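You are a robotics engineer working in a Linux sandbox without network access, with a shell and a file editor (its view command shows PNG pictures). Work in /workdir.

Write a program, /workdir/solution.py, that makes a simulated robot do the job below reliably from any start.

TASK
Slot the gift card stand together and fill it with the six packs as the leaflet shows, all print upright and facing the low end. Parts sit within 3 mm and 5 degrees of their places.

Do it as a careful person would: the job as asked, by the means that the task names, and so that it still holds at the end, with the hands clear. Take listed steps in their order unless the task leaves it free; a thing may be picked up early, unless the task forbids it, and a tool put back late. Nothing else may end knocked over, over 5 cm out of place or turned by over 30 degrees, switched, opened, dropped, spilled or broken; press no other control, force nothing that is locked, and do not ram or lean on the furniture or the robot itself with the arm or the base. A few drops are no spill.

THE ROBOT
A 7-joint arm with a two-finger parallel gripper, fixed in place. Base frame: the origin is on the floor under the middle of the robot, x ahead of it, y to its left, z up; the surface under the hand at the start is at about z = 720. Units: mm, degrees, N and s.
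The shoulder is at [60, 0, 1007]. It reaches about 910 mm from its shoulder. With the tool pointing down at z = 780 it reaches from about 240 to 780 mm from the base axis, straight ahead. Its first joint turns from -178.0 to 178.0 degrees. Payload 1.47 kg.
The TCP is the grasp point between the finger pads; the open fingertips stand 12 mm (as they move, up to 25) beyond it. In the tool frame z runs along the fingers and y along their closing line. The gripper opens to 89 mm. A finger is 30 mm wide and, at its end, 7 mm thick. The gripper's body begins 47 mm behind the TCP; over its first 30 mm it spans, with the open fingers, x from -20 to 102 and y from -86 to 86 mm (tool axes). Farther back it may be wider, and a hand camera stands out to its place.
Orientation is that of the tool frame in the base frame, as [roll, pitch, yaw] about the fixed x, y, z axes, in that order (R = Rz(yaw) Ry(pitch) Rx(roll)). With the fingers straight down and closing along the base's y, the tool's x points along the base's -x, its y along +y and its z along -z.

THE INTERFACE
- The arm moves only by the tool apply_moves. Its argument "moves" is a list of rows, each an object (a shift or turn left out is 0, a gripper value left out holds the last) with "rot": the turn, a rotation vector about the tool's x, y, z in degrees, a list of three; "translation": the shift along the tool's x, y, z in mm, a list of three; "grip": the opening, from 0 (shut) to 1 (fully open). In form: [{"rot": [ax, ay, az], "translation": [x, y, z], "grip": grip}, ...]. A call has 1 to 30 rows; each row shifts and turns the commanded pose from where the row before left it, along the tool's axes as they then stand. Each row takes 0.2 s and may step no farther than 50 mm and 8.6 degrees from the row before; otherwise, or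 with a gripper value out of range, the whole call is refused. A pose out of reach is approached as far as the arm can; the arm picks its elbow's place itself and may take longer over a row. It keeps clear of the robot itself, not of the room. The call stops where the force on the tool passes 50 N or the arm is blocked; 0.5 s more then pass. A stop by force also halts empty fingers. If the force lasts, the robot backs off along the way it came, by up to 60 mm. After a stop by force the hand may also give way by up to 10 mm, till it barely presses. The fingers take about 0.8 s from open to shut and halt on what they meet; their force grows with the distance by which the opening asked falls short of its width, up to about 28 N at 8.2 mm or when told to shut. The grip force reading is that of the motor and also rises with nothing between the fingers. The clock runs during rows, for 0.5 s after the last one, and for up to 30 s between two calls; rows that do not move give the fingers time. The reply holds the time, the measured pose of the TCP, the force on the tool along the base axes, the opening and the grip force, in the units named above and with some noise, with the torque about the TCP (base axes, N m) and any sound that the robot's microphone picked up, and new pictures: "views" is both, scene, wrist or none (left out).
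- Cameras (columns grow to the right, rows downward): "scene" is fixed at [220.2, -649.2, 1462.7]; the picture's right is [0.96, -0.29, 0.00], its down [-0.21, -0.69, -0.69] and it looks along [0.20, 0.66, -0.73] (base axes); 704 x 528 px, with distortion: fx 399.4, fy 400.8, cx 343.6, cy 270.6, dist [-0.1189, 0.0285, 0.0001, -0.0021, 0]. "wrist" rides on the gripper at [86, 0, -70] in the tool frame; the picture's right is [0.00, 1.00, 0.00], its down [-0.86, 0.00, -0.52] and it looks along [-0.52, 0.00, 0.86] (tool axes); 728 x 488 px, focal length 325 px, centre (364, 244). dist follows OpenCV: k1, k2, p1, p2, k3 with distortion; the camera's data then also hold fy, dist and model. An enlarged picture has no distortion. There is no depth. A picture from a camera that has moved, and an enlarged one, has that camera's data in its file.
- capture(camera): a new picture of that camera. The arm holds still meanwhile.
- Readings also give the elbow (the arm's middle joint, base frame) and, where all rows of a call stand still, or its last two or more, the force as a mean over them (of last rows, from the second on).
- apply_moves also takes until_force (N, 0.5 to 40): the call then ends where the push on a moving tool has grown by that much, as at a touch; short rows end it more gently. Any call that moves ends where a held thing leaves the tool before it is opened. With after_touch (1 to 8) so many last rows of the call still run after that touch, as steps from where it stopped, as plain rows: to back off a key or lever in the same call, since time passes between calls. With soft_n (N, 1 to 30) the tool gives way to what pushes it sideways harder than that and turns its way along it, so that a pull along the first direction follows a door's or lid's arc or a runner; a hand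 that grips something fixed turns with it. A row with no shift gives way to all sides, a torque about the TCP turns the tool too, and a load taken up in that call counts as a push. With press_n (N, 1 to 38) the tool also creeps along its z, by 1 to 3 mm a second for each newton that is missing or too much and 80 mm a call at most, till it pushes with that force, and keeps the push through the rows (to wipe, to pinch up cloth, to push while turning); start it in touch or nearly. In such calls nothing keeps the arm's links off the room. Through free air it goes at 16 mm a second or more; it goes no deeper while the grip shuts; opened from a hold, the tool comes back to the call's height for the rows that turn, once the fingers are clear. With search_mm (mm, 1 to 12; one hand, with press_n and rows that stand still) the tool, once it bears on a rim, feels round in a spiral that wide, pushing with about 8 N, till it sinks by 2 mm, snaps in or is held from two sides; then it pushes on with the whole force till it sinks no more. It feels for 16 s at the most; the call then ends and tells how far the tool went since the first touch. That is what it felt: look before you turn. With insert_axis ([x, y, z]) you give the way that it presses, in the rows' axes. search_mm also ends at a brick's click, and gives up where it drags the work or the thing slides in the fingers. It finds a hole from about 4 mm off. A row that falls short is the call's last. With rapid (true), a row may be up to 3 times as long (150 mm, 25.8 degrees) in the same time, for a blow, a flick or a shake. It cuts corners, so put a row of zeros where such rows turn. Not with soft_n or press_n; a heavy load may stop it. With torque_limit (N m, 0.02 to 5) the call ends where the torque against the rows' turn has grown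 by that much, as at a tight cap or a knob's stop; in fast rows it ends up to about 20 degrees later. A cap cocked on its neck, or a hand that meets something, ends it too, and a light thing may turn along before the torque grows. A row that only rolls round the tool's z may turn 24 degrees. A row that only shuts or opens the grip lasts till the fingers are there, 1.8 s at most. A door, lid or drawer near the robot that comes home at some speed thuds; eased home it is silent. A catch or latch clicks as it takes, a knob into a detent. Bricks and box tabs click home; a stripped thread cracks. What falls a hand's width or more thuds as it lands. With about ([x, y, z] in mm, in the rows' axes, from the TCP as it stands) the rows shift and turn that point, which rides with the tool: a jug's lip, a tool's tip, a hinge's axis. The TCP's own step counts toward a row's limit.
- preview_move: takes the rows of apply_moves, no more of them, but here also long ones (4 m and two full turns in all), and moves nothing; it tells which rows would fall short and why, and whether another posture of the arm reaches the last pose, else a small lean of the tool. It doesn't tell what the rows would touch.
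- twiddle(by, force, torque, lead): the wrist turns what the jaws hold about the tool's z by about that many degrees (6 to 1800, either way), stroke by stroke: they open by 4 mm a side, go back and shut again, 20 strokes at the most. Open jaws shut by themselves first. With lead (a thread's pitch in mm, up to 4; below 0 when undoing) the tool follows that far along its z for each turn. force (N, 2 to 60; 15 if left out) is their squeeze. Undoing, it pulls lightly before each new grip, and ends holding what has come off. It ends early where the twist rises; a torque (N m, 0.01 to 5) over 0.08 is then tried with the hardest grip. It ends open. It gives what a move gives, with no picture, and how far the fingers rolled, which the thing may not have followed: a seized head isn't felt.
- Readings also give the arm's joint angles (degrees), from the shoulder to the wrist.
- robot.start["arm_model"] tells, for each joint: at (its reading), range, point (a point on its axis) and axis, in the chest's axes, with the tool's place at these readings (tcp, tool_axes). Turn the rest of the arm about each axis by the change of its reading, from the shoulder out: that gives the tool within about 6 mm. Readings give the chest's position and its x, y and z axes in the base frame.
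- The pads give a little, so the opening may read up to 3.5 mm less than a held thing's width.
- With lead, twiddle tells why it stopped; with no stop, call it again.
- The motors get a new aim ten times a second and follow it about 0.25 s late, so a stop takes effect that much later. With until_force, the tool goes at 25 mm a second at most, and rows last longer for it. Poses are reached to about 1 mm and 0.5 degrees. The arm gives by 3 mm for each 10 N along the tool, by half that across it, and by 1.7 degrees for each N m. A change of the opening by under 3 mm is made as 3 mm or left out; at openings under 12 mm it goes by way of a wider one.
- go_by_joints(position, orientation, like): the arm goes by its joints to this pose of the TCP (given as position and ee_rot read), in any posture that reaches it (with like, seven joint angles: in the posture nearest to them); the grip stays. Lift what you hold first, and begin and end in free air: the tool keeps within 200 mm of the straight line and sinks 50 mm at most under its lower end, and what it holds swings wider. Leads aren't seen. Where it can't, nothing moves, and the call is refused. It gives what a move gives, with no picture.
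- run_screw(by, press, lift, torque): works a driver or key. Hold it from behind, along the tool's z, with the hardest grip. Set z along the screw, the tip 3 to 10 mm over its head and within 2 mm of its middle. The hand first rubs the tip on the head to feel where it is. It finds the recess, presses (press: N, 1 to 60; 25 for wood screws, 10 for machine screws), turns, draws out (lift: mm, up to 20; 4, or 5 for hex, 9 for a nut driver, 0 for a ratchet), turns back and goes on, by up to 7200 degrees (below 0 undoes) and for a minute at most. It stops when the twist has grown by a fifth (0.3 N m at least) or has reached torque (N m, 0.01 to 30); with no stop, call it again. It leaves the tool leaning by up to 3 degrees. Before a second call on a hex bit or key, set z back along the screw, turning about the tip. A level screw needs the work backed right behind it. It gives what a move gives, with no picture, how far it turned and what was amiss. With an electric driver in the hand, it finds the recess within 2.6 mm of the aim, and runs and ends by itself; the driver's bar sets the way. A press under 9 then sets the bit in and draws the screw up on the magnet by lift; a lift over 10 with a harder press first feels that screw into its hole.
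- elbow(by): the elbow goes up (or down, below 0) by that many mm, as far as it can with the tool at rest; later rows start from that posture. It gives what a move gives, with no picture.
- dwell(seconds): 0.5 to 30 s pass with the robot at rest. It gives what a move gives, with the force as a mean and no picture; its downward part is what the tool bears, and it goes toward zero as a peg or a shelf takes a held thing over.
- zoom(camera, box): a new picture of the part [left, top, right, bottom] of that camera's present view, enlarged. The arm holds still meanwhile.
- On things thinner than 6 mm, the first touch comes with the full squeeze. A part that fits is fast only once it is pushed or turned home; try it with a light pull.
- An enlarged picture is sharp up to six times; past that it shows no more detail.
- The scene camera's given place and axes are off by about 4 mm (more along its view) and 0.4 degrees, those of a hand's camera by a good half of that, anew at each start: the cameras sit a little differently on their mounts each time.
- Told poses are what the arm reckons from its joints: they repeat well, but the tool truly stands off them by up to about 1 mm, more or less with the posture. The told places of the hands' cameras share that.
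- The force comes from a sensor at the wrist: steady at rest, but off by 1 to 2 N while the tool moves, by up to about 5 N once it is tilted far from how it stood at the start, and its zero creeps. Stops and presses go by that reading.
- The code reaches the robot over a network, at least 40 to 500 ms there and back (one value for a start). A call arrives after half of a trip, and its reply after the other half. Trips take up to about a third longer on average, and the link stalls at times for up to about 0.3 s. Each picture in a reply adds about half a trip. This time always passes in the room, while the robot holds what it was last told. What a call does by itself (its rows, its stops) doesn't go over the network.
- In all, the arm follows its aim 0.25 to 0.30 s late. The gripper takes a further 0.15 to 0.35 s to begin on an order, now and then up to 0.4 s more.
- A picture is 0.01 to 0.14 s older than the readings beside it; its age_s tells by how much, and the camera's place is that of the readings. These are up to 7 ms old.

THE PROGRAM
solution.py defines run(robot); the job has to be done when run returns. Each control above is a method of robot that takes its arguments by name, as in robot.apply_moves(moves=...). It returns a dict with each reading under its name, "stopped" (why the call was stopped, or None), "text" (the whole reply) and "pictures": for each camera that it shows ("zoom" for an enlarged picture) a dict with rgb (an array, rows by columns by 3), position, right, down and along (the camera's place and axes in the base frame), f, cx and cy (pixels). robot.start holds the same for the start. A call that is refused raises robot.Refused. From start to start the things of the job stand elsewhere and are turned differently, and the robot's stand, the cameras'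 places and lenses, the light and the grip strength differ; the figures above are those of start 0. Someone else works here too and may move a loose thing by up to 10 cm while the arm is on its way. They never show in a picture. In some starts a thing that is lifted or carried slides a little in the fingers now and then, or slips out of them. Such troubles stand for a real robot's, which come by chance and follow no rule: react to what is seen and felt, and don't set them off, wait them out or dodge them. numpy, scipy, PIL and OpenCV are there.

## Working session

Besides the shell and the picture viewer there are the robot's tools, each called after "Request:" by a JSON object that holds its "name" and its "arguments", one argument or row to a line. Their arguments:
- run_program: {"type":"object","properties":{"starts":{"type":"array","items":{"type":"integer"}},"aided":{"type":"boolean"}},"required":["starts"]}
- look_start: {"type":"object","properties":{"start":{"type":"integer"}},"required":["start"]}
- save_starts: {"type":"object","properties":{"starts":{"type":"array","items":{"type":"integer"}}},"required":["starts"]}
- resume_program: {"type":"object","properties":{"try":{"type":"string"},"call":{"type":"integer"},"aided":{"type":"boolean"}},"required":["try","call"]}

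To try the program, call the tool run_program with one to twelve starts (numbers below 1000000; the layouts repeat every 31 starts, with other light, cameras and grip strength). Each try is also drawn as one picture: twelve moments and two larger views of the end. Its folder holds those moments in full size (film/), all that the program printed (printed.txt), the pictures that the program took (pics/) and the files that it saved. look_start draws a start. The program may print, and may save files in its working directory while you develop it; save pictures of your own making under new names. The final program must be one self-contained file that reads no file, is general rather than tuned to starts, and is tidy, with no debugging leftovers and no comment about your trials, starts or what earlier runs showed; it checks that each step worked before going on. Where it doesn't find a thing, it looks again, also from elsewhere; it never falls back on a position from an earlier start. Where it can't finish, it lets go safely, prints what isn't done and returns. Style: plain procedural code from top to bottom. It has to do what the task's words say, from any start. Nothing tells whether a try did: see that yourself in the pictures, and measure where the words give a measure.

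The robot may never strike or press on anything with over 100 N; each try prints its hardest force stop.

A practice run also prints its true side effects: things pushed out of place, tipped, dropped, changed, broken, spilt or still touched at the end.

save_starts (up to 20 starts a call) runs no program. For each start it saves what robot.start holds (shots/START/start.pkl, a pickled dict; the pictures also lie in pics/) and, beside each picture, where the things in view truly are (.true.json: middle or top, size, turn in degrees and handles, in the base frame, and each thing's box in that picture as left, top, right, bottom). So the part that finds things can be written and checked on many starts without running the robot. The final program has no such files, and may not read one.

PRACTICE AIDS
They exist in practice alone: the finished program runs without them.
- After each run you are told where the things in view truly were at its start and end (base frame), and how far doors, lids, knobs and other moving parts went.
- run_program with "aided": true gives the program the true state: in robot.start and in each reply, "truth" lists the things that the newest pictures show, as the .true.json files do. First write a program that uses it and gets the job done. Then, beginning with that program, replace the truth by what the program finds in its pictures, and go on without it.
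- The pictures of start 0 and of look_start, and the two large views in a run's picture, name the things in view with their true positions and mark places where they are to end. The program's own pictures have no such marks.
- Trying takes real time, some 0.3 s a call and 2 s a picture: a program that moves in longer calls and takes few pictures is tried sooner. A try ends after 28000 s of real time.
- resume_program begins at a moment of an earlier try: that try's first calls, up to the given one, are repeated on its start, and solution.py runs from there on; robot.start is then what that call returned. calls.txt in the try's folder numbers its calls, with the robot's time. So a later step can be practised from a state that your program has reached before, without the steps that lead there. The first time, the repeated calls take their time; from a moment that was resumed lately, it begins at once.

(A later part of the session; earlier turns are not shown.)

```bash
cd /workdir; cat src/a_geom.py src/b_parts.py src/c_arm.py
```

```text
"""Slots the gift card stand together and fills it with the six packs.

Every thing is a set of boxes with a pose. The wrist camera finds the poses by
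fitting the boxes' edges to its pictures, and every move is checked against them.
Lengths are in mm and angles in degrees.
"""
from itertools import product
from types import SimpleNamespace

import cv2
import numpy as np
from numpy.linalg import inv, norm
from scipy.optimize import least_squares
from scipy.spatial.transform import Rotation

TABLE = 720
state = SimpleNamespace()
world = {}


# ---------------------------------------------------------------- poses

def frame(at=(0, 0, 0), turn=(0, 0, 0)):
    pose = np.eye(4)
    pose[:3, :3] = cv2.Rodrigues(np.radians(np.array(turn, float)))[0]
    pose[:3, 3] = at
    return pose


def frames(changes):
    poses = np.tile(np.eye(4), (len(changes), 1, 1))
    poses[:, :3, :3] = Rotation.from_rotvec(changes[:, 3:], degrees=True).as_matrix()
    poses[:, :3, 3] = changes[:, :3]
    return poses


def shift(x, y, z):
    return frame((x, y, z))


def rot_x(angle):
    return frame(turn=(angle, 0, 0))


def rot_y(angle):
    return frame(turn=(0, angle, 0))


def rot_z(angle):
    return frame(turn=(0, 0, angle))


def backed(pose, distance):
    return pose @ shift(0, 0, -distance)


def raised(pose, height):
    return shift(0, 0, height) @ pose


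def apply(pose, points):
    return np.asarray(points, float) @ pose[:3, :3].T + pose[:3, 3]


def turn_of(pose):
    return Rotation.from_matrix(pose[..., :3, :3]).as_rotvec(degrees=True)


def cos(angle):
    return np.cos(np.radians(angle))


def sin(angle):
    return np.sin(np.radians(angle))


def heading(vector):
    return np.degrees(np.arctan2(vector[1], vector[0]))


def wrap(angle):
    return (angle + 180) % 360 - 180


def between(start, end, step=10.0, turn=4.0):
    """Poses on the straight way from start to end, without start."""
    change = inv(start) @ end
    spin = turn_of(change)
    count = int(max(1, np.ceil(norm(change[:3, 3]) / step), np.ceil(norm(spin) / turn)))
    return [start @ frame(change[:3, 3] * k / count, spin * k / count) for k in range(1, count + 1)]


def box(x, y, z):
    """A box from its three ranges; a single number stands for plus and minus that much."""
    return np.array([sorted(r) if np.ndim(r) else (-r, r) for r in (x, y, z)], float).T


# ---------------------------------------------------------------- the things

RACK = {"left side": 130, "right side": 176, "front": 222, "front divider": 268, "back divider": 314, "header": 360}
PANELS = ("left side", "right side", "header", "back divider", "front divider", "front")
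PACKS = ("purple", "teal", "orange", "green", "red", "blue")
PLACES = {"left side": shift(-74, 0, -8) @ rot_z(90), "right side": shift(74, 0, -8) @ rot_z(90),
          "header": shift(0, 39, 56), "back divider": shift(0, 13, 28), "front divider": shift(0, -13, 0),
          "front": shift(0, -39, 0), "purple": shift(-40, 26, 98.5), "teal": shift(40, 26, 98.5),
          "orange": shift(-40, 0, 70.5), "green": shift(40, 0, 70.5), "red": shift(-40, -26, 42.5),
          "blue": shift(40, -26, 42.5)}
TINTS = {"red": (0.9, -0.14), "orange": (0.45, -0.78), "green": (-0.45, -0.48), "teal": (-0.63, -0.04),
         "blue": (-0.3, 0.37), "purple": (0.26, 0.39), "side": (-0.25, -0.08), "header": (0.32, 0.1),
         "front": (0.17, -0.75), "divider": (0.06, -0.17), "cork": (0.27, -0.42), "grey": (0, 0)}


def thing(kind, boxes, edges, pose=None):
    return SimpleNamespace(kind=kind, boxes=np.array(boxes), edges=np.array(edges, float), pose=pose,
                           pivot=np.zeros(3), in_hand=None, taken_from=None, tried=[], nudges=0,
                           placed=False, label_seen=False)


def box_edges(corners, bottom=True):
    """The edges of a box as pairs of points."""
    edges = []
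    for axis, first, second in product(range(3), range(2), range(2)):
        ends = corners.copy()
        ends[:, (axis + 1) % 3] = corners[first, (axis + 1) % 3]
        ends[:, (axis + 2) % 3] = corners[second, (axis + 2) % 3]
        if bottom or ends[1, 2] > corners[0, 2]:
            edges.append(ends)
    return edges


def block(kind, corners, pose=None):
    return thing(kind, [corners], box_edges(corners), pose)


def panel(kind, columns):
    """A 4 mm panel made of columns (left, right, bottom, top); x runs along it and z up from its foot."""
    points = [(x, top) for left, right, _, top in columns for x in (left, right)]
    points += [(x, bottom) for left, right, bottom, _ in columns[::-1] for x in (right, left)]
    points = np.array([a for a, b in zip(points, points[1:] + points[:1]) if a != b])
    before, after = points - np.roll(points, 1, 0), np.roll(points, -1, 0) - points
    chamfer = (norm(before, axis=1) == 2) & (norm(after, axis=1) == 2)
    outline = points[((before * after).sum(1) == 0) & ~chamfer]
    edges = []
    for (x, z), (next_x, next_z) in zip(outline, np.roll(outline, -1, 0)):
        edges += [[(x, y, z), (next_x, y, next_z)] for y in (-2, 2)] + [[(x, -2, z), (x, 2, z)]]
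    return thing(kind, [box(column[:2], 2, column[2:]) for column in columns], edges)


def side_panel():
    cuts, depths = (-13, -4.5, -2.5, 2.5, 4.5, 13), (0, 2, 16, 2, 0)
    return panel("side", [(x + cuts[k], x + cuts[k + 1], 0, top - depths[k])
                          for x, top in ((-39, 36), (-13, 64), (13, 92), (39, 120)) for k in range(5)])


def cross_panel(kind, height, slot):
    cuts, depths = (-90, -78.5, -76.5, -71.5, -69.5, 69.5, 71.5, 76.5, 78.5, 90), (0, 2, slot, 2)
    return panel(kind, [(cuts[k], cuts[k + 1], depths[k % 4], height) for k in range(9)])


def stand_base():
    boxes = [box(95, 64, (-16, 0)), box(68, (-10.3, 15.7), (0, 28)), box(68, (15.7, 47), (0, 56))]
    boxes += [box(9, (y - 9, y + 9), (z, z + 12)) for y, z in ((-26, 0), (0, 28), (26, 56))]
    edges = [edge for corners in boxes for edge in box_edges(corners, bottom=False)]
    for x in (-74, 74):
        edges += box_edges(box((x - 3.4, x + 3.4), 53.5, (0, 0.01)), bottom=False)
    return thing("base", boxes, [edge for edge in edges if norm(edge[1] - edge[0]) > 1])


def kit_board():
    """The board with the holders of panels and packs; its origin is the middle of its top."""
    holders = [box((u + side * 2.5, u + side * 7.5), (-75, -5), (0, 16)) for u in RACK.values() for side in (-1, 1)]
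    holders += [box((u - 15, u + 15), (v - 2.5, v + 2.5), (0, 8))
                for u in (-335, -246) for v in (-54, -28, 15, 41, 84, 110)]
    boxes = [box(370, 150, (-9, 0))] + holders
    return thing("board", boxes, [edge for corners in boxes for edge in box_edges(corners, bottom=False)
                                  if norm(edge[1] - edge[0]) > 20])


def kit_as_delivered():
    """The board together with the panels that stand in its holders."""
    parts = [(np.eye(4), world["board"])] + [(rack_place(name), world[name]) for name in RACK]
    boxes = [np.sort(apply(pose, part.boxes), axis=1) for pose, part in parts]
    return thing("board", np.vstack(boxes), np.vstack([apply(pose, part.edges) for pose, part in parts]))


def rack_place(name):
    return shift(RACK[name], -40, 0) @ rot_z(90 if "side" in name else -90)


def leaflet():
    """The sheet that leans on its easel; the origin is the middle of its lower edge on the table."""
    lines = [[(-200, 0, z), (200, 0, z)] for z in (7, 94, 181, 268)]
    lines += [[(x, 0, 94), (x, 0, 268)] for x in (-200, -100, 0, 100, 200)]
    boxes = [box(210, (0.58 * z, 0.58 * z + 60), (z - 26, z)) for z in range(26, 261, 26)]
    return thing("leaflet", boxes, apply(rot_x(-30), box_edges(box(210, (0, 4), (0, 299))) + lines))


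def corners_of(item):
    """The corners of the box round the thing, in its own frame."""
    return np.array(list(product(*zip(item.boxes[:, 0].min(0), item.boxes[:, 1].max(0)))))


# ---------------------------------------------------------------- arm and hand

CAMERA = np.array([[0, -0.855, -0.518, 86], [1, 0, 0, 0], [0, -0.518, 0.855, -70], [0, 0, 0, 1]])
JOINT_LOW = np.array([-165, -100, -170, 36, -165, 15])
JOINT_HIGH = np.array([165, 105, 170, 160, 165, 165])


def tip_length(opening):
    """How far the fingertips stand beyond the TCP."""
    return np.sqrt(55 ** 2 - (opening / 2 - 9) ** 2) - 30


def hand_boxes(opening):
    tip, gap = tip_length(opening), opening / 2
    elbow = np.interp(opening, (0, 25, 58, 89), (53, 64, 78, 87))
    boxes = []
    for side in (-1, 1):
        boxes += [box(16, (side * gap, side * (gap + 7)), (tip - 41, tip)),
                  box(8, (side * (gap + 7), side * (gap + 15)), (tip - 41, tip - 8)),
                  box(14, (side * (gap + 5), side * (gap + 24)), (tip - 62, tip - 36)),
                  box(8, (side * (gap + 20), side * elbow), (-95, tip - 52))]
    return np.array(boxes + [
        box(24, 52, (-75, -47)), box(37, 52, (-150, -75)), box((-58, -32), 28, (-122, -82)),
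        box((73, 112), 15, (-102, -64)), box((36, 80), 8, (-132, -85)), box(40, (-56, 40), (-292, -150))])


def forward(joints):
    """Tool poses, joint points and joint axes for rows of joint angles."""
    model = state.arm
    joints = np.atleast_2d(joints)
    pose = np.tile(state.chest, (len(joints), 1, 1))
    points, axes = [], []
    for k in range(7):
        axis, point = np.array(model["axis"][k]), np.array(model["point"][k])
        axis = axis / norm(axis)
        points.append(pose[:, :3, :3] @ point + pose[:, :3, 3])
        axes.append(pose[:, :3, :3] @ axis)
        angle = np.radians(joints[:, k] - model["at"][k])[:, None, None]
        cross = np.cross(np.eye(3), axis)
        step = np.tile(np.eye(4), (len(joints), 1, 1))
        step[:, :3, :3] += np.sin(angle) * cross + (1 - np.cos(angle)) * (cross @ cross)
        step[:, :3, 3] = point - step[:, :3, :3] @ point
        pose = pose @ step
    tool = shift(*model["tcp"])
    tool[:3, :3] = np.array(model["tool_axes"]).T
    return pose @ tool, np.stack(points, 1), np.stack(axes, 1)


def inverse(poses, near=None):
    """Joint angles that come nearest to each pose, and whether they reach it: elbow-up, or near the given posture."""
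    poses = np.reshape(poses, (-1, 4, 4))
    joints = np.tile([0.0, 0, 0, 90, 0, 90, 0] if near is None else near, (len(poses), 1))
    if near is None:
        joints[:, 0] = heading((poses[:, :3, 3] - 247 * poses[:, :3, 2] - state.shoulder).T)
        local = np.einsum("nji,njk->nik", forward(joints)[0][:, :3, :3], poses[:, :3, :3])
        joints[:, 6] = heading((local[:, 0, 0] + local[:, 1, 1], local[:, 1, 0] - local[:, 0, 1]))
    low, high = np.minimum(JOINT_LOW, joints[:, :6]), np.maximum(JOINT_HIGH, joints[:, :6])
    for _ in range(30):
        now, points, axes = forward(joints)
        spin = Rotation.from_matrix(poses[:, :3, :3] @ now[:, :3, :3].transpose(0, 2, 1)).as_rotvec()
        error = np.hstack([poses[:, :3, 3] - now[:, :3, 3], 400 * spin])
        if abs(error).max() < 0.05:
            break
        slope = np.concatenate([np.cross(axes, now[:, None, :3, 3] - points), 400 * axes], 2)
        slope[:, 2] = 0
        for _ in range(2):
            pull = np.linalg.solve(slope.transpose(0, 2, 1) @ slope + 100 * np.eye(6), error[..., None])
            change = np.degrees(slope @ pull)[..., 0]
            at_limit = np.where(change[:, :6] < 0, joints[:, :6] <= low, joints[:, :6] >= high)
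            slope[:, :6][at_limit] = 0
        joints += change / np.maximum(1, abs(change).max(1, keepdims=True) / 20)
        joints[:, :6] = np.clip(joints[:, :6], low, high)
    joints[:, 6] = wrap(joints[:, 6])
    return joints, (abs(error).max(1) < 0.5) & (abs(joints[:, 6]) < roll_limit(joints))


def roll_limit(joints):
    """How far the hand can roll: a bent arm adds to the last joint's range by swinging its elbow."""
    return np.interp(joints[..., 3], (45, 95), (168, 187))


def solids(pose, boxes):
    """Boxes placed in the room: centres, axes and half sizes."""
    return (apply(pose, boxes.mean(1)), np.broadcast_to(pose[:3, :3], (len(boxes), 3, 3)),
            (boxes[:, 1] - boxes[:, 0]) / 2)


def joined(groups):
    return tuple(np.concatenate(part) for part in zip(*groups))


def obstacles(without=()):
    return joined([solids(thing.pose, thing.boxes) for name, thing in world.items()
                   if name not in without and thing is not state.held and thing.pose is not None])


def gap_between(first, second):
    """A lower bound on the distance between two sets of solids, below zero where they overlap."""
    (centre_a, axes_a, half_a), (centre_b, axes_b, half_b) = first, second
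    apart = centre_b[None] - centre_a[:, None]
    near = norm(np.maximum(abs(np.einsum("abi,bij->abj", apart, axes_b)) - half_b, 0), axis=2)
    a, b = np.nonzero(near - norm(half_a, axis=1)[:, None] < 40)
    if not len(a):
        return 40.0
    dir_a, dir_b = axes_a[a].transpose(0, 2, 1), axes_b[b].transpose(0, 2, 1)
    crossed = np.cross(dir_a[:, :, None], dir_b[:, None]).reshape(-1, 9, 3)
    length = norm(crossed, axis=2, keepdims=True)
    lines = np.concatenate([dir_a, dir_b, np.where(length > 0.01, crossed / (length + 1e-9), dir_a[:, :1])], 1)
    reach = abs(lines @ axes_a[a]) @ half_a[a][..., None] + abs(lines @ axes_b[b]) @ half_b[b][..., None]
    return min(40.0, (abs(lines @ apart[a, b][..., None]) - reach).max(1).min())


def arm_solids(joints):
    """The wrist and the forearm at each row of joint angles."""
    _, points, axes = forward(joints)
    groups = []
    for point, axis in zip(points, axes):
        pose = shift(*point[5])
        pose[:3, :3] = np.c_[np.cross(axis[5], axis[4]), axis[5], axis[4]]
        groups.append(solids(pose, box(60, 85, (-330, 55))[None]))
    return groups


def clearance(poses, opening, others):
    """The least room for hand and arm at these tool poses: none out of reach, and little at the end of the roll."""
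    joints, reached = inverse(poses)
    if not reached.all() or abs(wrap(np.diff(joints, axis=0))).max(initial=0) > 60:
        return -np.inf
    return min(room_along(poses, joints, opening, others), 0.9 if abs(joints[:, 6]).max() > 170 else np.inf)


def room_along(poses, joints, opening, others, load=None):
    hand = hand_boxes(opening)
    groups = [solids(pose, hand) for pose in poses] + arm_solids(joints)
    if load:
        groups += [solids(pose @ load.in_hand, load.boxes) for pose in poses]
    return gap_between(joined(groups), others)


# ---------------------------------------------------------------- moving

def note(reading, aim=None):
    """Takes in a reading. The measured pose scatters round the commanded one, so the aim follows it only in part."""
    state.reading = reading
    state.tool = shift(*reading["position"])
    state.tool[:3, :3] = Rotation.from_euler("xyz", reading["ee_rot"], degrees=True).as_matrix()
    miss = np.eye(4) if aim is None or reading["stopped"] else inv(state.tool) @ aim
    kept = 0.65 if norm(miss[:3, 3]) < 2.5 and norm(turn_of(miss)) < 1 else 0
    state.aim = state.tool @ frame(kept * miss[:3, 3], kept * turn_of(miss))
    if state.held:
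        state.held.pose = state.tool @ state.held.in_hand


def slipped():
    return state.held is not None and state.reading["grip_width"] < state.opening - 3.6


def follow(poses, **options):
    """Takes the tool through the poses, one row each. False where it was stopped or fell short."""
    poses = [state.aim] + list(poses) + list(poses[-1:])
    changes = [inv(a) @ b for a, b in zip(poses, poses[1:])]
    rows = [{"translation": change[:3, 3].tolist(), "rot": turn_of(change).tolist()} for change in changes]
    for first in range(0, len(rows), 30):
        aim = poses[:first + 31][-1]
        note(state.robot.apply_moves(moves=rows[first:first + 30], **options), aim)
        miss = inv(state.tool) @ aim
        if state.reading["stopped"] or norm(miss[:3, 3]) > 6 or norm(turn_of(miss)) > 3:
            return False
    return True


def slide(goal, step=10.0, **options):
    return follow(between(state.aim, goal, step), **options)


def set_opening(opening):
    note(state.robot.apply_moves(moves=[{"grip": opening / 89}, {}]), state.aim)
    state.opening = opening


def posture():
    return np.array(state.reading["joint angles"], float)


def swing(joints):
    """Goes by the joints into this posture. False where the arm finds no way or is stopped."""
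    goal = forward(joints)[0][0]
    angles = Rotation.from_matrix(goal[:3, :3]).as_euler("xyz", degrees=True)
    try:
        note(state.robot.go_by_joints(position=goal[:3, 3].tolist(), orientation=angles.tolist(), like=joints.tolist()))
    except state.robot.Refused:
        trace("  REFUSED", posture().round(), joints.round())
        return False
    return not state.reading["stopped"]


def joint_line(corners, step=2):
    """Postures on the straight ways from corner to corner, without the first."""
    return np.vstack([np.linspace(a, b, 1 + max(1, int(np.ceil(abs(b - a).max() / step))))[1:]
                      for a, b in zip(corners, corners[1:])])


def trail(poses):
    """Follows a close-set trail of poses in as few rows as keep to it."""
    rows = [state.aim]
    for pose in poses:
        change = inv(rows[-1]) @ pose
        if pose is poses[-1] or norm(change[:3, 3]) > 18 or norm(turn_of(change)) > 5:
            rows += between(rows[-1], pose, 45, 8.4)
    return follow(rows[1:])


def route(goal, far):
    """The postures of a way straight up and of one down to the goal, with a clear crossing between them, or None."""
    others, ends = obstacles(), (state.tool, goal)
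    heights = np.arange(0, 640, 30) + min(pose[2, 3] for pose in ends)
    up, down = ([raised(pose, max(0, height - pose[2, 3])) for height in heights] for pose in ends)
    (up, _), (down, reached) = inverse(up, posture()), inverse(down, None if far else posture())
    if not reached[0]:
        return None
    up[:, 6] = posture()[6] + wrap(up[:, 6] - posture()[6])
    nearer = up[0, 6] + wrap(down[0, 6] - up[0, 6])
    roll = nearer if abs(nearer) < roll_limit(down[0]) - 3 * far else down[0, 6]
    down[:, 6] = roll + wrap(down[:, 6] - roll)

    def room_on(*corners):
        joints = joint_line(corners)
        return room_along(forward(joints)[0], joints, state.opening, others, state.held)

    room = min(room_on(leg[0], leg[0]) for leg in (up, down))
    usual, least = min(20, room - 1.5), min(6, room - 3, room / 2)
    margins = [(usual, 35), (usual, 20), (least, 20)] * far + [(usual, usual), (least, least)]
    for (on_legs, across), level in product(margins, range(len(heights))):
        arrival = np.r_[down[level, :6], np.clip(down[level, 6], -171, 171) if far else down[level, 6]]
        rising, sinking = [*up[:level + 1]], [arrival, *down[level::-1]]
        if room_on(up[level], *sinking[:2]) >= across and room_on(*rising, *sinking) >= on_legs:
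            return rising, sinking
    return None


def travel(goal):
    """Moves clear of all things to the goal. False where there is no way or the arm was stopped.

    Far crossings go by the joints, since rows let the elbow wander into postures that the plans do not know.
    """
    near = norm((goal - state.tool)[:2, 3]) < 60 and norm(turn_of(inv(state.tool) @ goal)) < 20
    for far in (not near, True):
        legs = None if slipped() else route(goal, far)
        if legs is None:
            trace("  NO ROUTE", far)
            continue
        up, down = legs
        if far:
            if abs(up[-1] - up[0]).max() > 0.5 and not trail(list(forward(joint_line(up))[0])):
                return False
            for joints in np.linspace(posture(), down[0], 2 + int(abs(down[0] - posture())[:6].max() / 45))[1:]:
                if slipped() or not swing(joints):
                    break
            if slipped() or state.reading["stopped"]:
                return False
            up = [posture()]
        if trail([*forward(joint_line([*up, *down]))[0][:-1], goal]):
            return True
        if state.reading["stopped"]:
            break
    return False
```

```bash
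cd /workdir; cat src/d_vision.py src/e_colour.py
```

```text
# ---------------------------------------------------------------- pictures

def make_view(data, tool, opening):
    told = np.eye(4)
    told[:3] = np.c_[data["right"], data["down"], data["along"], data["position"]]
    image = cv2.GaussianBlur(data["rgb"].astype(np.float32), (0, 0), 0.8) + 8
    return SimpleNamespace(told=told, f=data["f"], centre=np.array([data["cx"], data["cy"]]), image=image,
                           light=np.log(image), size=np.array(image.shape[1::-1]), maps={},
                           hand=solids(tool, hand_boxes(opening)[:10]))


def enlarged(middle, half):
    reply = state.robot.zoom(camera="wrist", box=np.r_[middle - half, middle + half].round().astype(int).tolist())
    return make_view(reply["pictures"]["zoom"], state.tool, max(0, state.reading["grip_width"]))


def picture(points=None):
    """A wrist picture, enlarged round the points if there are any."""
    whole = state.whole_view
    middle = half = whole.size / 2
    if points is not None:
        seen = apply(inv(state.tool @ CAMERA @ state.mount), points)
        pixels = np.clip(whole.centre + whole.f * seen[:, :2] / np.maximum(seen[:, 2:], 10), 0, whole.size)
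        half = half * np.clip(((np.ptp(pixels, axis=0) + 50) / whole.size).max(), 0.2, 1)
        middle = np.clip((pixels.min(0) + pixels.max(0)) / 2, half, whole.size - half)
    return enlarged(middle, half)


def eye(view):
    return view.told @ state.mount


def project(view, points):
    """Pixels of points that are given in the camera's own frame."""
    return view.centre + view.f * points[..., :2] / np.maximum(points[..., 2:], 1)


def in_picture(view, pixels, border=0):
    return ((pixels > border) & (pixels < view.size - border)).all(-1)


def read(image, pixels):
    """The image's values at the pixels, zero outside it."""
    flat = np.clip(pixels.reshape(-1, 2) - 0.5, -5, 5000).astype(np.float32)
    values = np.concatenate([cv2.remap(image, flat[None, k:k + 30000], None, cv2.INTER_LINEAR)[0]
                             for k in range(0, len(flat), 30000)])
    return values.reshape(pixels.shape[:-1] + image.shape[2:])


def blocked(start, points, group, grow=0.0):
    """Which of the points the solids hide from start."""
    centres, axes, half = group
    origin = np.einsum("bi,bij->bj", start - centres, axes)
    rays = np.einsum("pi,bij->pbj", points - start, axes) + 1e-9
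    low, high = (-half - grow - origin) / rays, (half + grow - origin) / rays
    enter, leave = np.minimum(low, high).max(2), np.maximum(low, high).min(2)
    return ((enter < leave) & (leave > 0) & (enter < 1)).any(1)


def hidden(view, item, points):
    """Which of these room points other things or the hand hide."""
    others = [solids(other.pose, other.boxes) for other in world.values()
              if other is not item and other.pose is not None and other.kind not in ("board", "room")]
    behind_hand = blocked(eye(view)[:3, 3], points, view.hand, 0 if item is state.held else 0.8)
    return behind_hand | blocked(eye(view)[:3, 3], points, joined(others), 0.8) if others else behind_hand


# ---------------------------------------------------------------- fitting edges

def edge_samples(view, item):
    """Visible points on the thing's edges in its own frame, and the edges' normals in the picture."""
    to_camera = inv(eye(view)) @ item.pose
    starts, spans = item.edges[:, 0], item.edges[:, 1] - item.edges[:, 0]
    lengths = norm(spans, axis=1)
    distances = norm(apply(to_camera, starts + spans / 2), axis=1)
    counts = np.clip(lengths * view.f / distances / 6, 2, 50).astype(int)
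    index = np.repeat(np.arange(len(counts)), counts)
    share = np.concatenate([(np.arange(count) + 0.5) / count for count in counts])
    points = starts[index] + spans[index] * (0.5 + (share - 0.5) * (1 - 2 / lengths[index]))[:, None]
    seen = apply(to_camera, points)
    pixels = project(view, seen)
    along = project(view, apply(to_camera, points + 0.1 * spans[index] / lengths[index, None])) - pixels
    keep = in_picture(view, pixels, 4) & (seen[:, 2] > 15) & (norm(along, axis=1) * seen[:, 2] > 0.015 * view.f)
    points, along = points[keep], along[keep]
    placed = apply(item.pose, points)
    keep = ~hidden(view, item, placed) & ~blocked(eye(view)[:3, 3], placed, solids(item.pose, item.boxes), -0.02)
    return points[keep], along[keep, ::-1] * (1, -1) / norm(along[keep], axis=1, keepdims=True)


def edge_strength(view, pixels, normals, blur):
    """How clearly the picture has edges with these normals at these pixels, from 0 to 1."""
    if blur not in view.maps:
        dx, dy = (cv2.Sobel(view.light, -1, *order, scale=1 / 8) for order in ((1, 0), (0, 1)))
        doubled = np.dstack([(dx * dx - dy * dy).sum(2), 2 * (dx * dy).sum(2)])
        view.maps[blur] = cv2.GaussianBlur(doubled / (norm(doubled, axis=2, keepdims=True) + 0.002), (0, 0), blur)
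    wanted = np.c_[normals[:, 0] ** 2 - normals[:, 1] ** 2, 2 * normals[:, 0] * normals[:, 1]]
    return np.maximum(0, (read(view.maps[blur], pixels) * wanted).sum(-1))


def edge_offsets(view, pixels, normals, radius):
    """How far along each normal the likeliest edge lies, and how steep it is."""
    steps = np.arange(-radius - 1, radius + 1.01, 0.5)
    line = pixels[:, None] + normals[:, None] * steps[:, None]
    profile = sum(read(view.image, line + side * normals[:, None, ::-1] * (1, -1)) for side in (-2, 0, 2))
    slope = norm((profile[:, 2:] - profile[:, :-2]) / (profile.mean(1, keepdims=True) + 1), axis=2)
    before, middle, after = slope[:, :-2], slope[:, 1:-1], slope[:, 2:]
    steps = steps[2:-2]
    merit = ((middle >= before) & (middle >= after)) * np.sqrt(middle) * np.exp(-0.5 * (steps / radius) ** 2)
    best = np.arange(len(pixels)), merit.argmax(1)
    fine = 0.25 * (before - after)[best] / ((before - 2 * middle + after)[best] - 1e-6)
    return steps[best[1]] + np.clip(fine, -0.5, 0.5), middle[best] * (merit[best] > 0)


def pixel_slopes(view, item, points, normals):
    """Pixels, depths, and the change along the normals per mm and degree of the thing and of the camera."""
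    to_camera = inv(eye(view)) @ item.pose
    seen = apply(to_camera, points)
    pull = np.c_[normals, -(normals * seen[:, :2]).sum(1) / seen[:, 2]] * view.f / seen[:, 2:]
    own = pull @ to_camera[:3, :3]
    return (project(view, seen), seen[:, 2], np.c_[own, np.radians(np.cross(points - item.pivot, own))],
            -np.c_[pull, np.radians(np.cross(seen, pull))])


def nudged(item, changes):
    """The thing's pose after each row of shifts and turns about its pivot."""
    return item.pose @ shift(*item.pivot) @ frames(changes) @ shift(*-item.pivot)


def refine(items, views, spread, radii=(3, 2, 2), mount_spread=1e-4):
    """Moves the things, and the camera on its mount, so that their edges meet those in the pictures."""
    stiffness = 1 / np.concatenate([np.broadcast_to(s, 6) for s in [spread] * len(items) + [mount_spread]]).clip(1e-4) ** 2
    moved = np.zeros(len(stiffness))
    for radius in radii:
        rows, offsets, noises = [np.zeros((0, len(moved)))], [[]], [[]]
        for (k, item), view in product(enumerate(items), views):
            points, normals = edge_samples(view, item)
            if len(points):
                pixels, depths, own, camera = pixel_slopes(view, item, points, normals)
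                offset, slope = edge_offsets(view, pixels, normals, radius)
                row = np.zeros((len(points), len(moved)))
                row[:, 6 * k:6 * k + 6], row[:, -6:] = own, camera
                found = slope > 0.025
                rows.append(row[found])
                offsets.append(offset[found])
                noises.append(np.hypot(np.maximum(0.5, radius / 5), 0.2 * view.f / depths[found]))
        rows, offsets, noises = np.vstack(rows), np.concatenate(offsets), np.concatenate(noises)
        step = np.zeros(len(moved))
        for _ in range(6):
            weighted = rows.T / (noises ** 2 + (offsets - rows @ step) ** 2) / 2
            step = np.linalg.solve(weighted @ rows + np.diag(stiffness), weighted @ offsets - stiffness * moved)
        moved += step
        for k, item in enumerate(items):
            item.pose = nudged(item, step[None, 6 * k:6 * k + 6])[0]
        state.mount = state.mount @ frame(*step[-6:].reshape(2, 3))


def weighted_samples(item, views, ranges):
    """Edge samples of each view, weighted by how much they tell about the shifts and turns in the ranges."""
    samples = [(view, *edge_samples(view, item)) for view in views]
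    samples = [sample for sample in samples if len(sample[1])]
    slopes = [pixel_slopes(view, item, points, normals)[2] * ranges for view, points, normals in samples]
    spread = inv(sum(slope.T @ slope for slope in slopes) + 100 * np.eye(6))
    weights = [((slope @ spread) * slope).sum(1) ** 0.5 for slope in slopes]
    total = sum(weight.sum() for weight in weights) + 0.2
    return [(*sample, weight / total) for sample, weight in zip(samples, weights)]


def support(item, views, ranges=(3, 3, 3, 2, 2, 2)):
    """How well the pictures show the thing's edges where it is taken to be, from 0 to 1."""
    return sum(edge_strength(view, pixel_slopes(view, item, points, normals)[0], normals, 0.7) @ weights
               for view, points, normals, weights in weighted_samples(item, views, ranges))


def locate(item, views, ranges, slack=(0.5, 0.5, 0.5, 0.3, 0.3, 0.3), budget=6000):
    """Searches the ranges (shifts and turns in the thing's own frame) for its edges. Returns the support.

    The pose that the thing was taken to have wins unless another is clearly better.
    """
    ranges = np.array(ranges, float)
    samples = weighted_samples(item, views, ranges)
    if not samples:
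        return 0.0
    rates = np.sqrt(sum(weights @ pixel_slopes(view, item, *rest)[2] ** 2 for view, *rest, weights in samples))
    for blur in (1, 1.5, 2, 3, 4, 6, 9, 13):
        counts = 2 * np.round(ranges * rates / (1.5 * blur)).astype(int) + 1
        if counts.prod() <= budget:
            break
    changes = np.array(list(product(*(np.linspace(-r, r, n) * (n > 1) for r, n in zip(ranges, counts)))))
    poses = nudged(item, changes)
    scores = np.zeros(len(poses))
    for (view, points, normals, weights), first in product(samples, range(0, len(poses), 2000)):
        every = 1 + len(points) // 300
        to_camera = inv(eye(view)) @ poses[first:first + 2000]
        seen = points[::every] @ to_camera[:, :3, :3].transpose(0, 2, 1) + to_camera[:, None, :3, 3]
        strengths = edge_strength(view, project(view, seen), normals[::every], blur)
        scores[first:first + 2000] += strengths @ weights[::every] * every
    refine([item], views, np.maximum(ranges / 6, slack))
    results = [(support(item, views, ranges) + 0.06, item.pose)]
    while len(results) < 4 and scores.max() > 0:
        best = scores.argmax()
        scores[norm((changes - changes[best]) * rates, axis=1) < 2.5 * blur] = 0
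        item.pose = poses[best]
        refine([item], views, np.maximum(ranges / 2, slack), [r for r in (13, 9, 6, 4, 3) if r <= 2 * blur + 1] + [2, 2])
        results.append((support(item, views, ranges), item.pose))
    item.pose = max(results, key=lambda result: result[0])[1]
    return support(item, views, ranges)


# ---------------------------------------------------------------- finding by colour

def tints(view):
    """Each pixel's nearest entry in TINTS, or -1 where it is too dark to tell."""
    if "tints" not in view.maps:
        light = view.light - state.grey
        tint = light[..., ::2] - light[..., 1:2]
        nearest = np.argmin([norm(tint - np.float32(centre), axis=2) for centre in TINTS.values()], 0)
        view.maps["tints"] = np.where(view.light.max(2) > np.log(42), nearest, -1)
    return view.maps["tints"]


def tinted(view, *names):
    return np.isin(tints(view), [list(TINTS).index(name) for name in names]).astype(np.float32)


def balance_white(views):
    """Takes the commonest pale colour, which is the table's, for grey."""
    light = np.vstack([view.light[::4, ::4].reshape(-1, 3) for view in views])
    light = light[light.min(1) > np.log(70)]
    tint = light[:, ::2] - light[:, 1:2]
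    centre = np.zeros(2)
    for radius in (0.25, 0.15, 0.08, 0.05):
        centre = np.median(tint[norm(tint - centre, axis=1) < radius], 0)
    state.grey = np.float32([centre[0], 0, centre[1]])


def find_board(views):
    """The pose of the cork oblong that grey table lies round, up to a half turn, and how clearly it shows."""
    cell = 8
    xs = np.arange(-1200, 1200, cell)
    plane = np.dstack([*np.meshgrid(xs, xs), np.full((len(xs), len(xs)), TABLE + 9)])
    cork, grey = (np.max([read(tinted(view, name), project(view, apply(inv(eye(view)), plane))) for view in views], 0)
                  for name in ("cork", "grey"))
    offsets = np.dstack([*np.meshgrid(*[np.arange(-58, 59) * cell] * 2), np.zeros((117, 117))])
    best = (-1, None)
    for yaw in range(0, 180, 2):
        outside = (abs(apply(rot_z(-yaw), offsets)[..., :2]) - (370, 150)).max(2)
        inner, ring = outside < 0, (outside > 0) & (outside < 50)
        score = (cv2.filter2D(cork, -1, np.float32(inner / inner.sum()), borderType=cv2.BORDER_CONSTANT)
                 * cv2.filter2D(grey, -1, np.float32(ring / ring.sum()), borderType=cv2.BORDER_CONSTANT))
        if score.max() > best[0]:
            best = (score.max(), shift(*plane.reshape(-1, 3)[score.argmax()]) @ rot_z(yaw))
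    return best


def closed(mask, size):
    return cv2.morphologyEx(mask, cv2.MORPH_CLOSE, cv2.getStructuringElement(cv2.MORPH_ELLIPSE, (size, size)))


def blank_out(image, view, item, kinds):
    """Sets the image to zero on the other things of these kinds and on the hand."""
    groups = [solids(other.pose, other.boxes) for other in world.values()
              if other is not item and other.pose is not None and other.kind in kinds]
    for centre, axes, half in zip(*joined(groups + [view.hand])):
        seen = apply(inv(eye(view)), centre + np.array(list(product((-1, 1), repeat=3))) * half @ axes.T)
        if seen[:, 2].min() > 5:
            cv2.fillConvexPoly(image, cv2.convexHull(project(view, seen).astype(np.int32)), 0)


def evidence(view, name):
    """A picture that is positive on the thing's colour, negative on the background and zero on what may hide it."""
    item = world[name]
    tint = name if item.kind == "pack" else item.kind
    size = int(view.f / 45) | 1
    own = closed(cv2.morphologyEx(tinted(view, tint), cv2.MORPH_OPEN, np.ones((2, 2))), size)
    image = np.where(own > 0, 1, -0.6 * tinted(view, "cork", "grey", "divider") - 0.1).astype(np.float32)
    if item.kind == "pack":
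        cream = cv2.morphologyEx(tinted(view, "divider"), cv2.MORPH_OPEN, np.ones((2, 2)))
        blank_out(cream, view, item, ("base", "divider"))
        printed = cv2.morphologyEx(closed(np.maximum(own, cream), size), cv2.MORPH_OPEN, np.ones((size, size)))
        image[(printed > own) & (cv2.dilate(own, np.ones((9 * size, 9 * size))) > 0)] = 0.5
    blank_out(image, view, item, [tint])
    return image


def face_samples(item):
    """Points on the thing's faces, with normals as long as the area that each stands for."""
    points, normals = [], []
    for corners, axis, end in product(item.boxes, range(3), range(2)):
        sizes = corners[1] - corners[0]
        counts = np.ceil(sizes / (9 if item.kind == "pack" else 20)).astype(int)
        lines = [corners[0, k] + (np.arange(counts[k]) + 0.5) / counts[k] * sizes[k] for k in range(3)]
        lines[axis] = [corners[end, axis]]
        face = list(product(*lines))
        if sizes.prod() / sizes[axis] > 100 and (item.kind == "pack" or axis == 1):
            points += face
            normals += [np.eye(3)[axis] * (2 * end - 1) * sizes.prod() / sizes[axis] / len(face)] * len(face)
    return np.array(points), np.array(normals)


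def coverage(item, poses, views, images):
    """For each pose, the evidence that the thing's outline takes in, in square mm a picture."""
    points, normals = face_samples(item)
    total = np.zeros(len(poses))
    for view, image in zip(views, images):
        to_camera = inv(eye(view)) @ poses
        turned = to_camera[:, :3, :3].transpose(0, 2, 1)
        seen = points @ turned + to_camera[:, None, :3, 3]
        area = np.maximum(0, -((normals @ turned) * seen).sum(2) / norm(seen, axis=2))
        total += (read(image, project(view, seen)) * area).sum(1)
    return total / len(views)


def likely_spots(views, images):
    """Points in the work area where the pictures agree on a small patch of the colour, the likeliest first."""
    grid = apply(world["board"].pose, list(product(range(-560, 500, 12), range(-270, 320, 12), range(0, 150, 20))))
    votes = []
    for view, image in zip(views, images):
        around = np.maximum(0, cv2.blur(image, [int(0.4 * view.f)] * 2))
        votes.append(read(image - around, project(view, apply(inv(eye(view)), grid))))
    votes = np.sum(votes, 0) - 3 * (np.max(votes, 0) <= 0)
    spots = []
    for _ in range(7):
        spots.append(grid[votes.argmax()])
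        votes[norm(grid - spots[-1], axis=1) < 70] = -np.inf
    return spots


def find_by_colour(name, views):
    """Searches the whole work area for the thing. Sets its pose and returns the support of its edges."""
    item = world[name]
    images = [evidence(view, name) for view in views]
    coarse, fine = ([cv2.GaussianBlur(image, (0, 0), blur * view.f / 325) for view, image in zip(views, images)]
                    for blur in (5, 1.2))
    centring = shift(*-corners_of(item).mean(0))
    rests = [np.eye(4), rot_x(90), rot_y(90)] if item.kind == "pack" else [np.eye(4), rot_x(90), rot_x(-90)]
    random = np.random.default_rng(0)
    fits = [(0.0, None)]
    for spot in likely_spots(views, coarse):
        results = []
        for rest in rests:
            changes = np.c_[spot + random.normal(0, 12, (400, 3)), np.zeros((400, 2)), random.uniform(-180, 180, 400)]
            poses = frames(changes) @ rest
            for scale in (8, 6, 4, 3, 2, 1.5, 1):
                scores = coverage(item, poses @ centring, views, coarse if scale > 6 else fine)
                poses = poses[np.argsort(-scores)[:10]]
                poses = np.vstack([poses, np.repeat(poses, 15, 0) @ frames(random.normal(0, scale * 0.6, (150, 6)))])
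            results.append((scores.max(), poses[0] @ centring))
        for score, item.pose in results:
            if score > 0.7 * max(result[0] for result in results) > 0:
                refine([item], views, (5, 5, 5, 6, 6, 6), (6, 4, 3, 2, 2))
                fits.append((support(item, views), item.pose))
        if max(fit[0] for fit in fits) > 0.6:
            break
    best, item.pose = max(fits, key=lambda fit: fit[0])
    return best


def read_print(name, views):
    """Turns the pack's frame so that its label is on the upper half of its front, as far as the pictures tell."""
    item = world[name]
    turns = (np.eye(4), rot_y(180), rot_z(180), rot_x(180))
    patch = list(product(range(-15, 16, 2), [-9], range(12, 23, 2)))
    pale = np.full(4, np.nan)
    for k, turn in enumerate(turns):
        pose, readings = item.pose @ turn, []
        points = apply(pose, patch)
        for view in views:
            ray = eye(view)[:3, 3] - points.mean(0)
            pixels = project(view, apply(inv(eye(view)), points))
            clear = in_picture(view, pixels, 2) & ~hidden(view, item, points)
            facing = -pose[:3, 1] @ ray / norm(ray)
            if facing > 0.25 and clear.mean() > 0.8:
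                readings.append((facing * view.f / norm(ray), 1 - read(tinted(view, name), pixels[clear]).mean()))
        if readings:
            pale[k] = max(readings)[1]
    misfit = [np.nansum(abs(pale[[k, k ^ 1, k ^ 2, k ^ 3]] - (1, 0.35, 0, 0))) for k in range(4)]
    best = np.argmin(misfit + np.array([0, 0.1, 0.05, 0.15]) - 0.1 * np.array([(item.pose @ t)[2, 2] for t in turns]))
    if not item.label_seen or pale[best] > 0.75:
        item.pose, item.label_seen = item.pose @ turns[best], pale[best] > 0.75
    trace("print", name, pale.round(2), best, item.label_seen)
```

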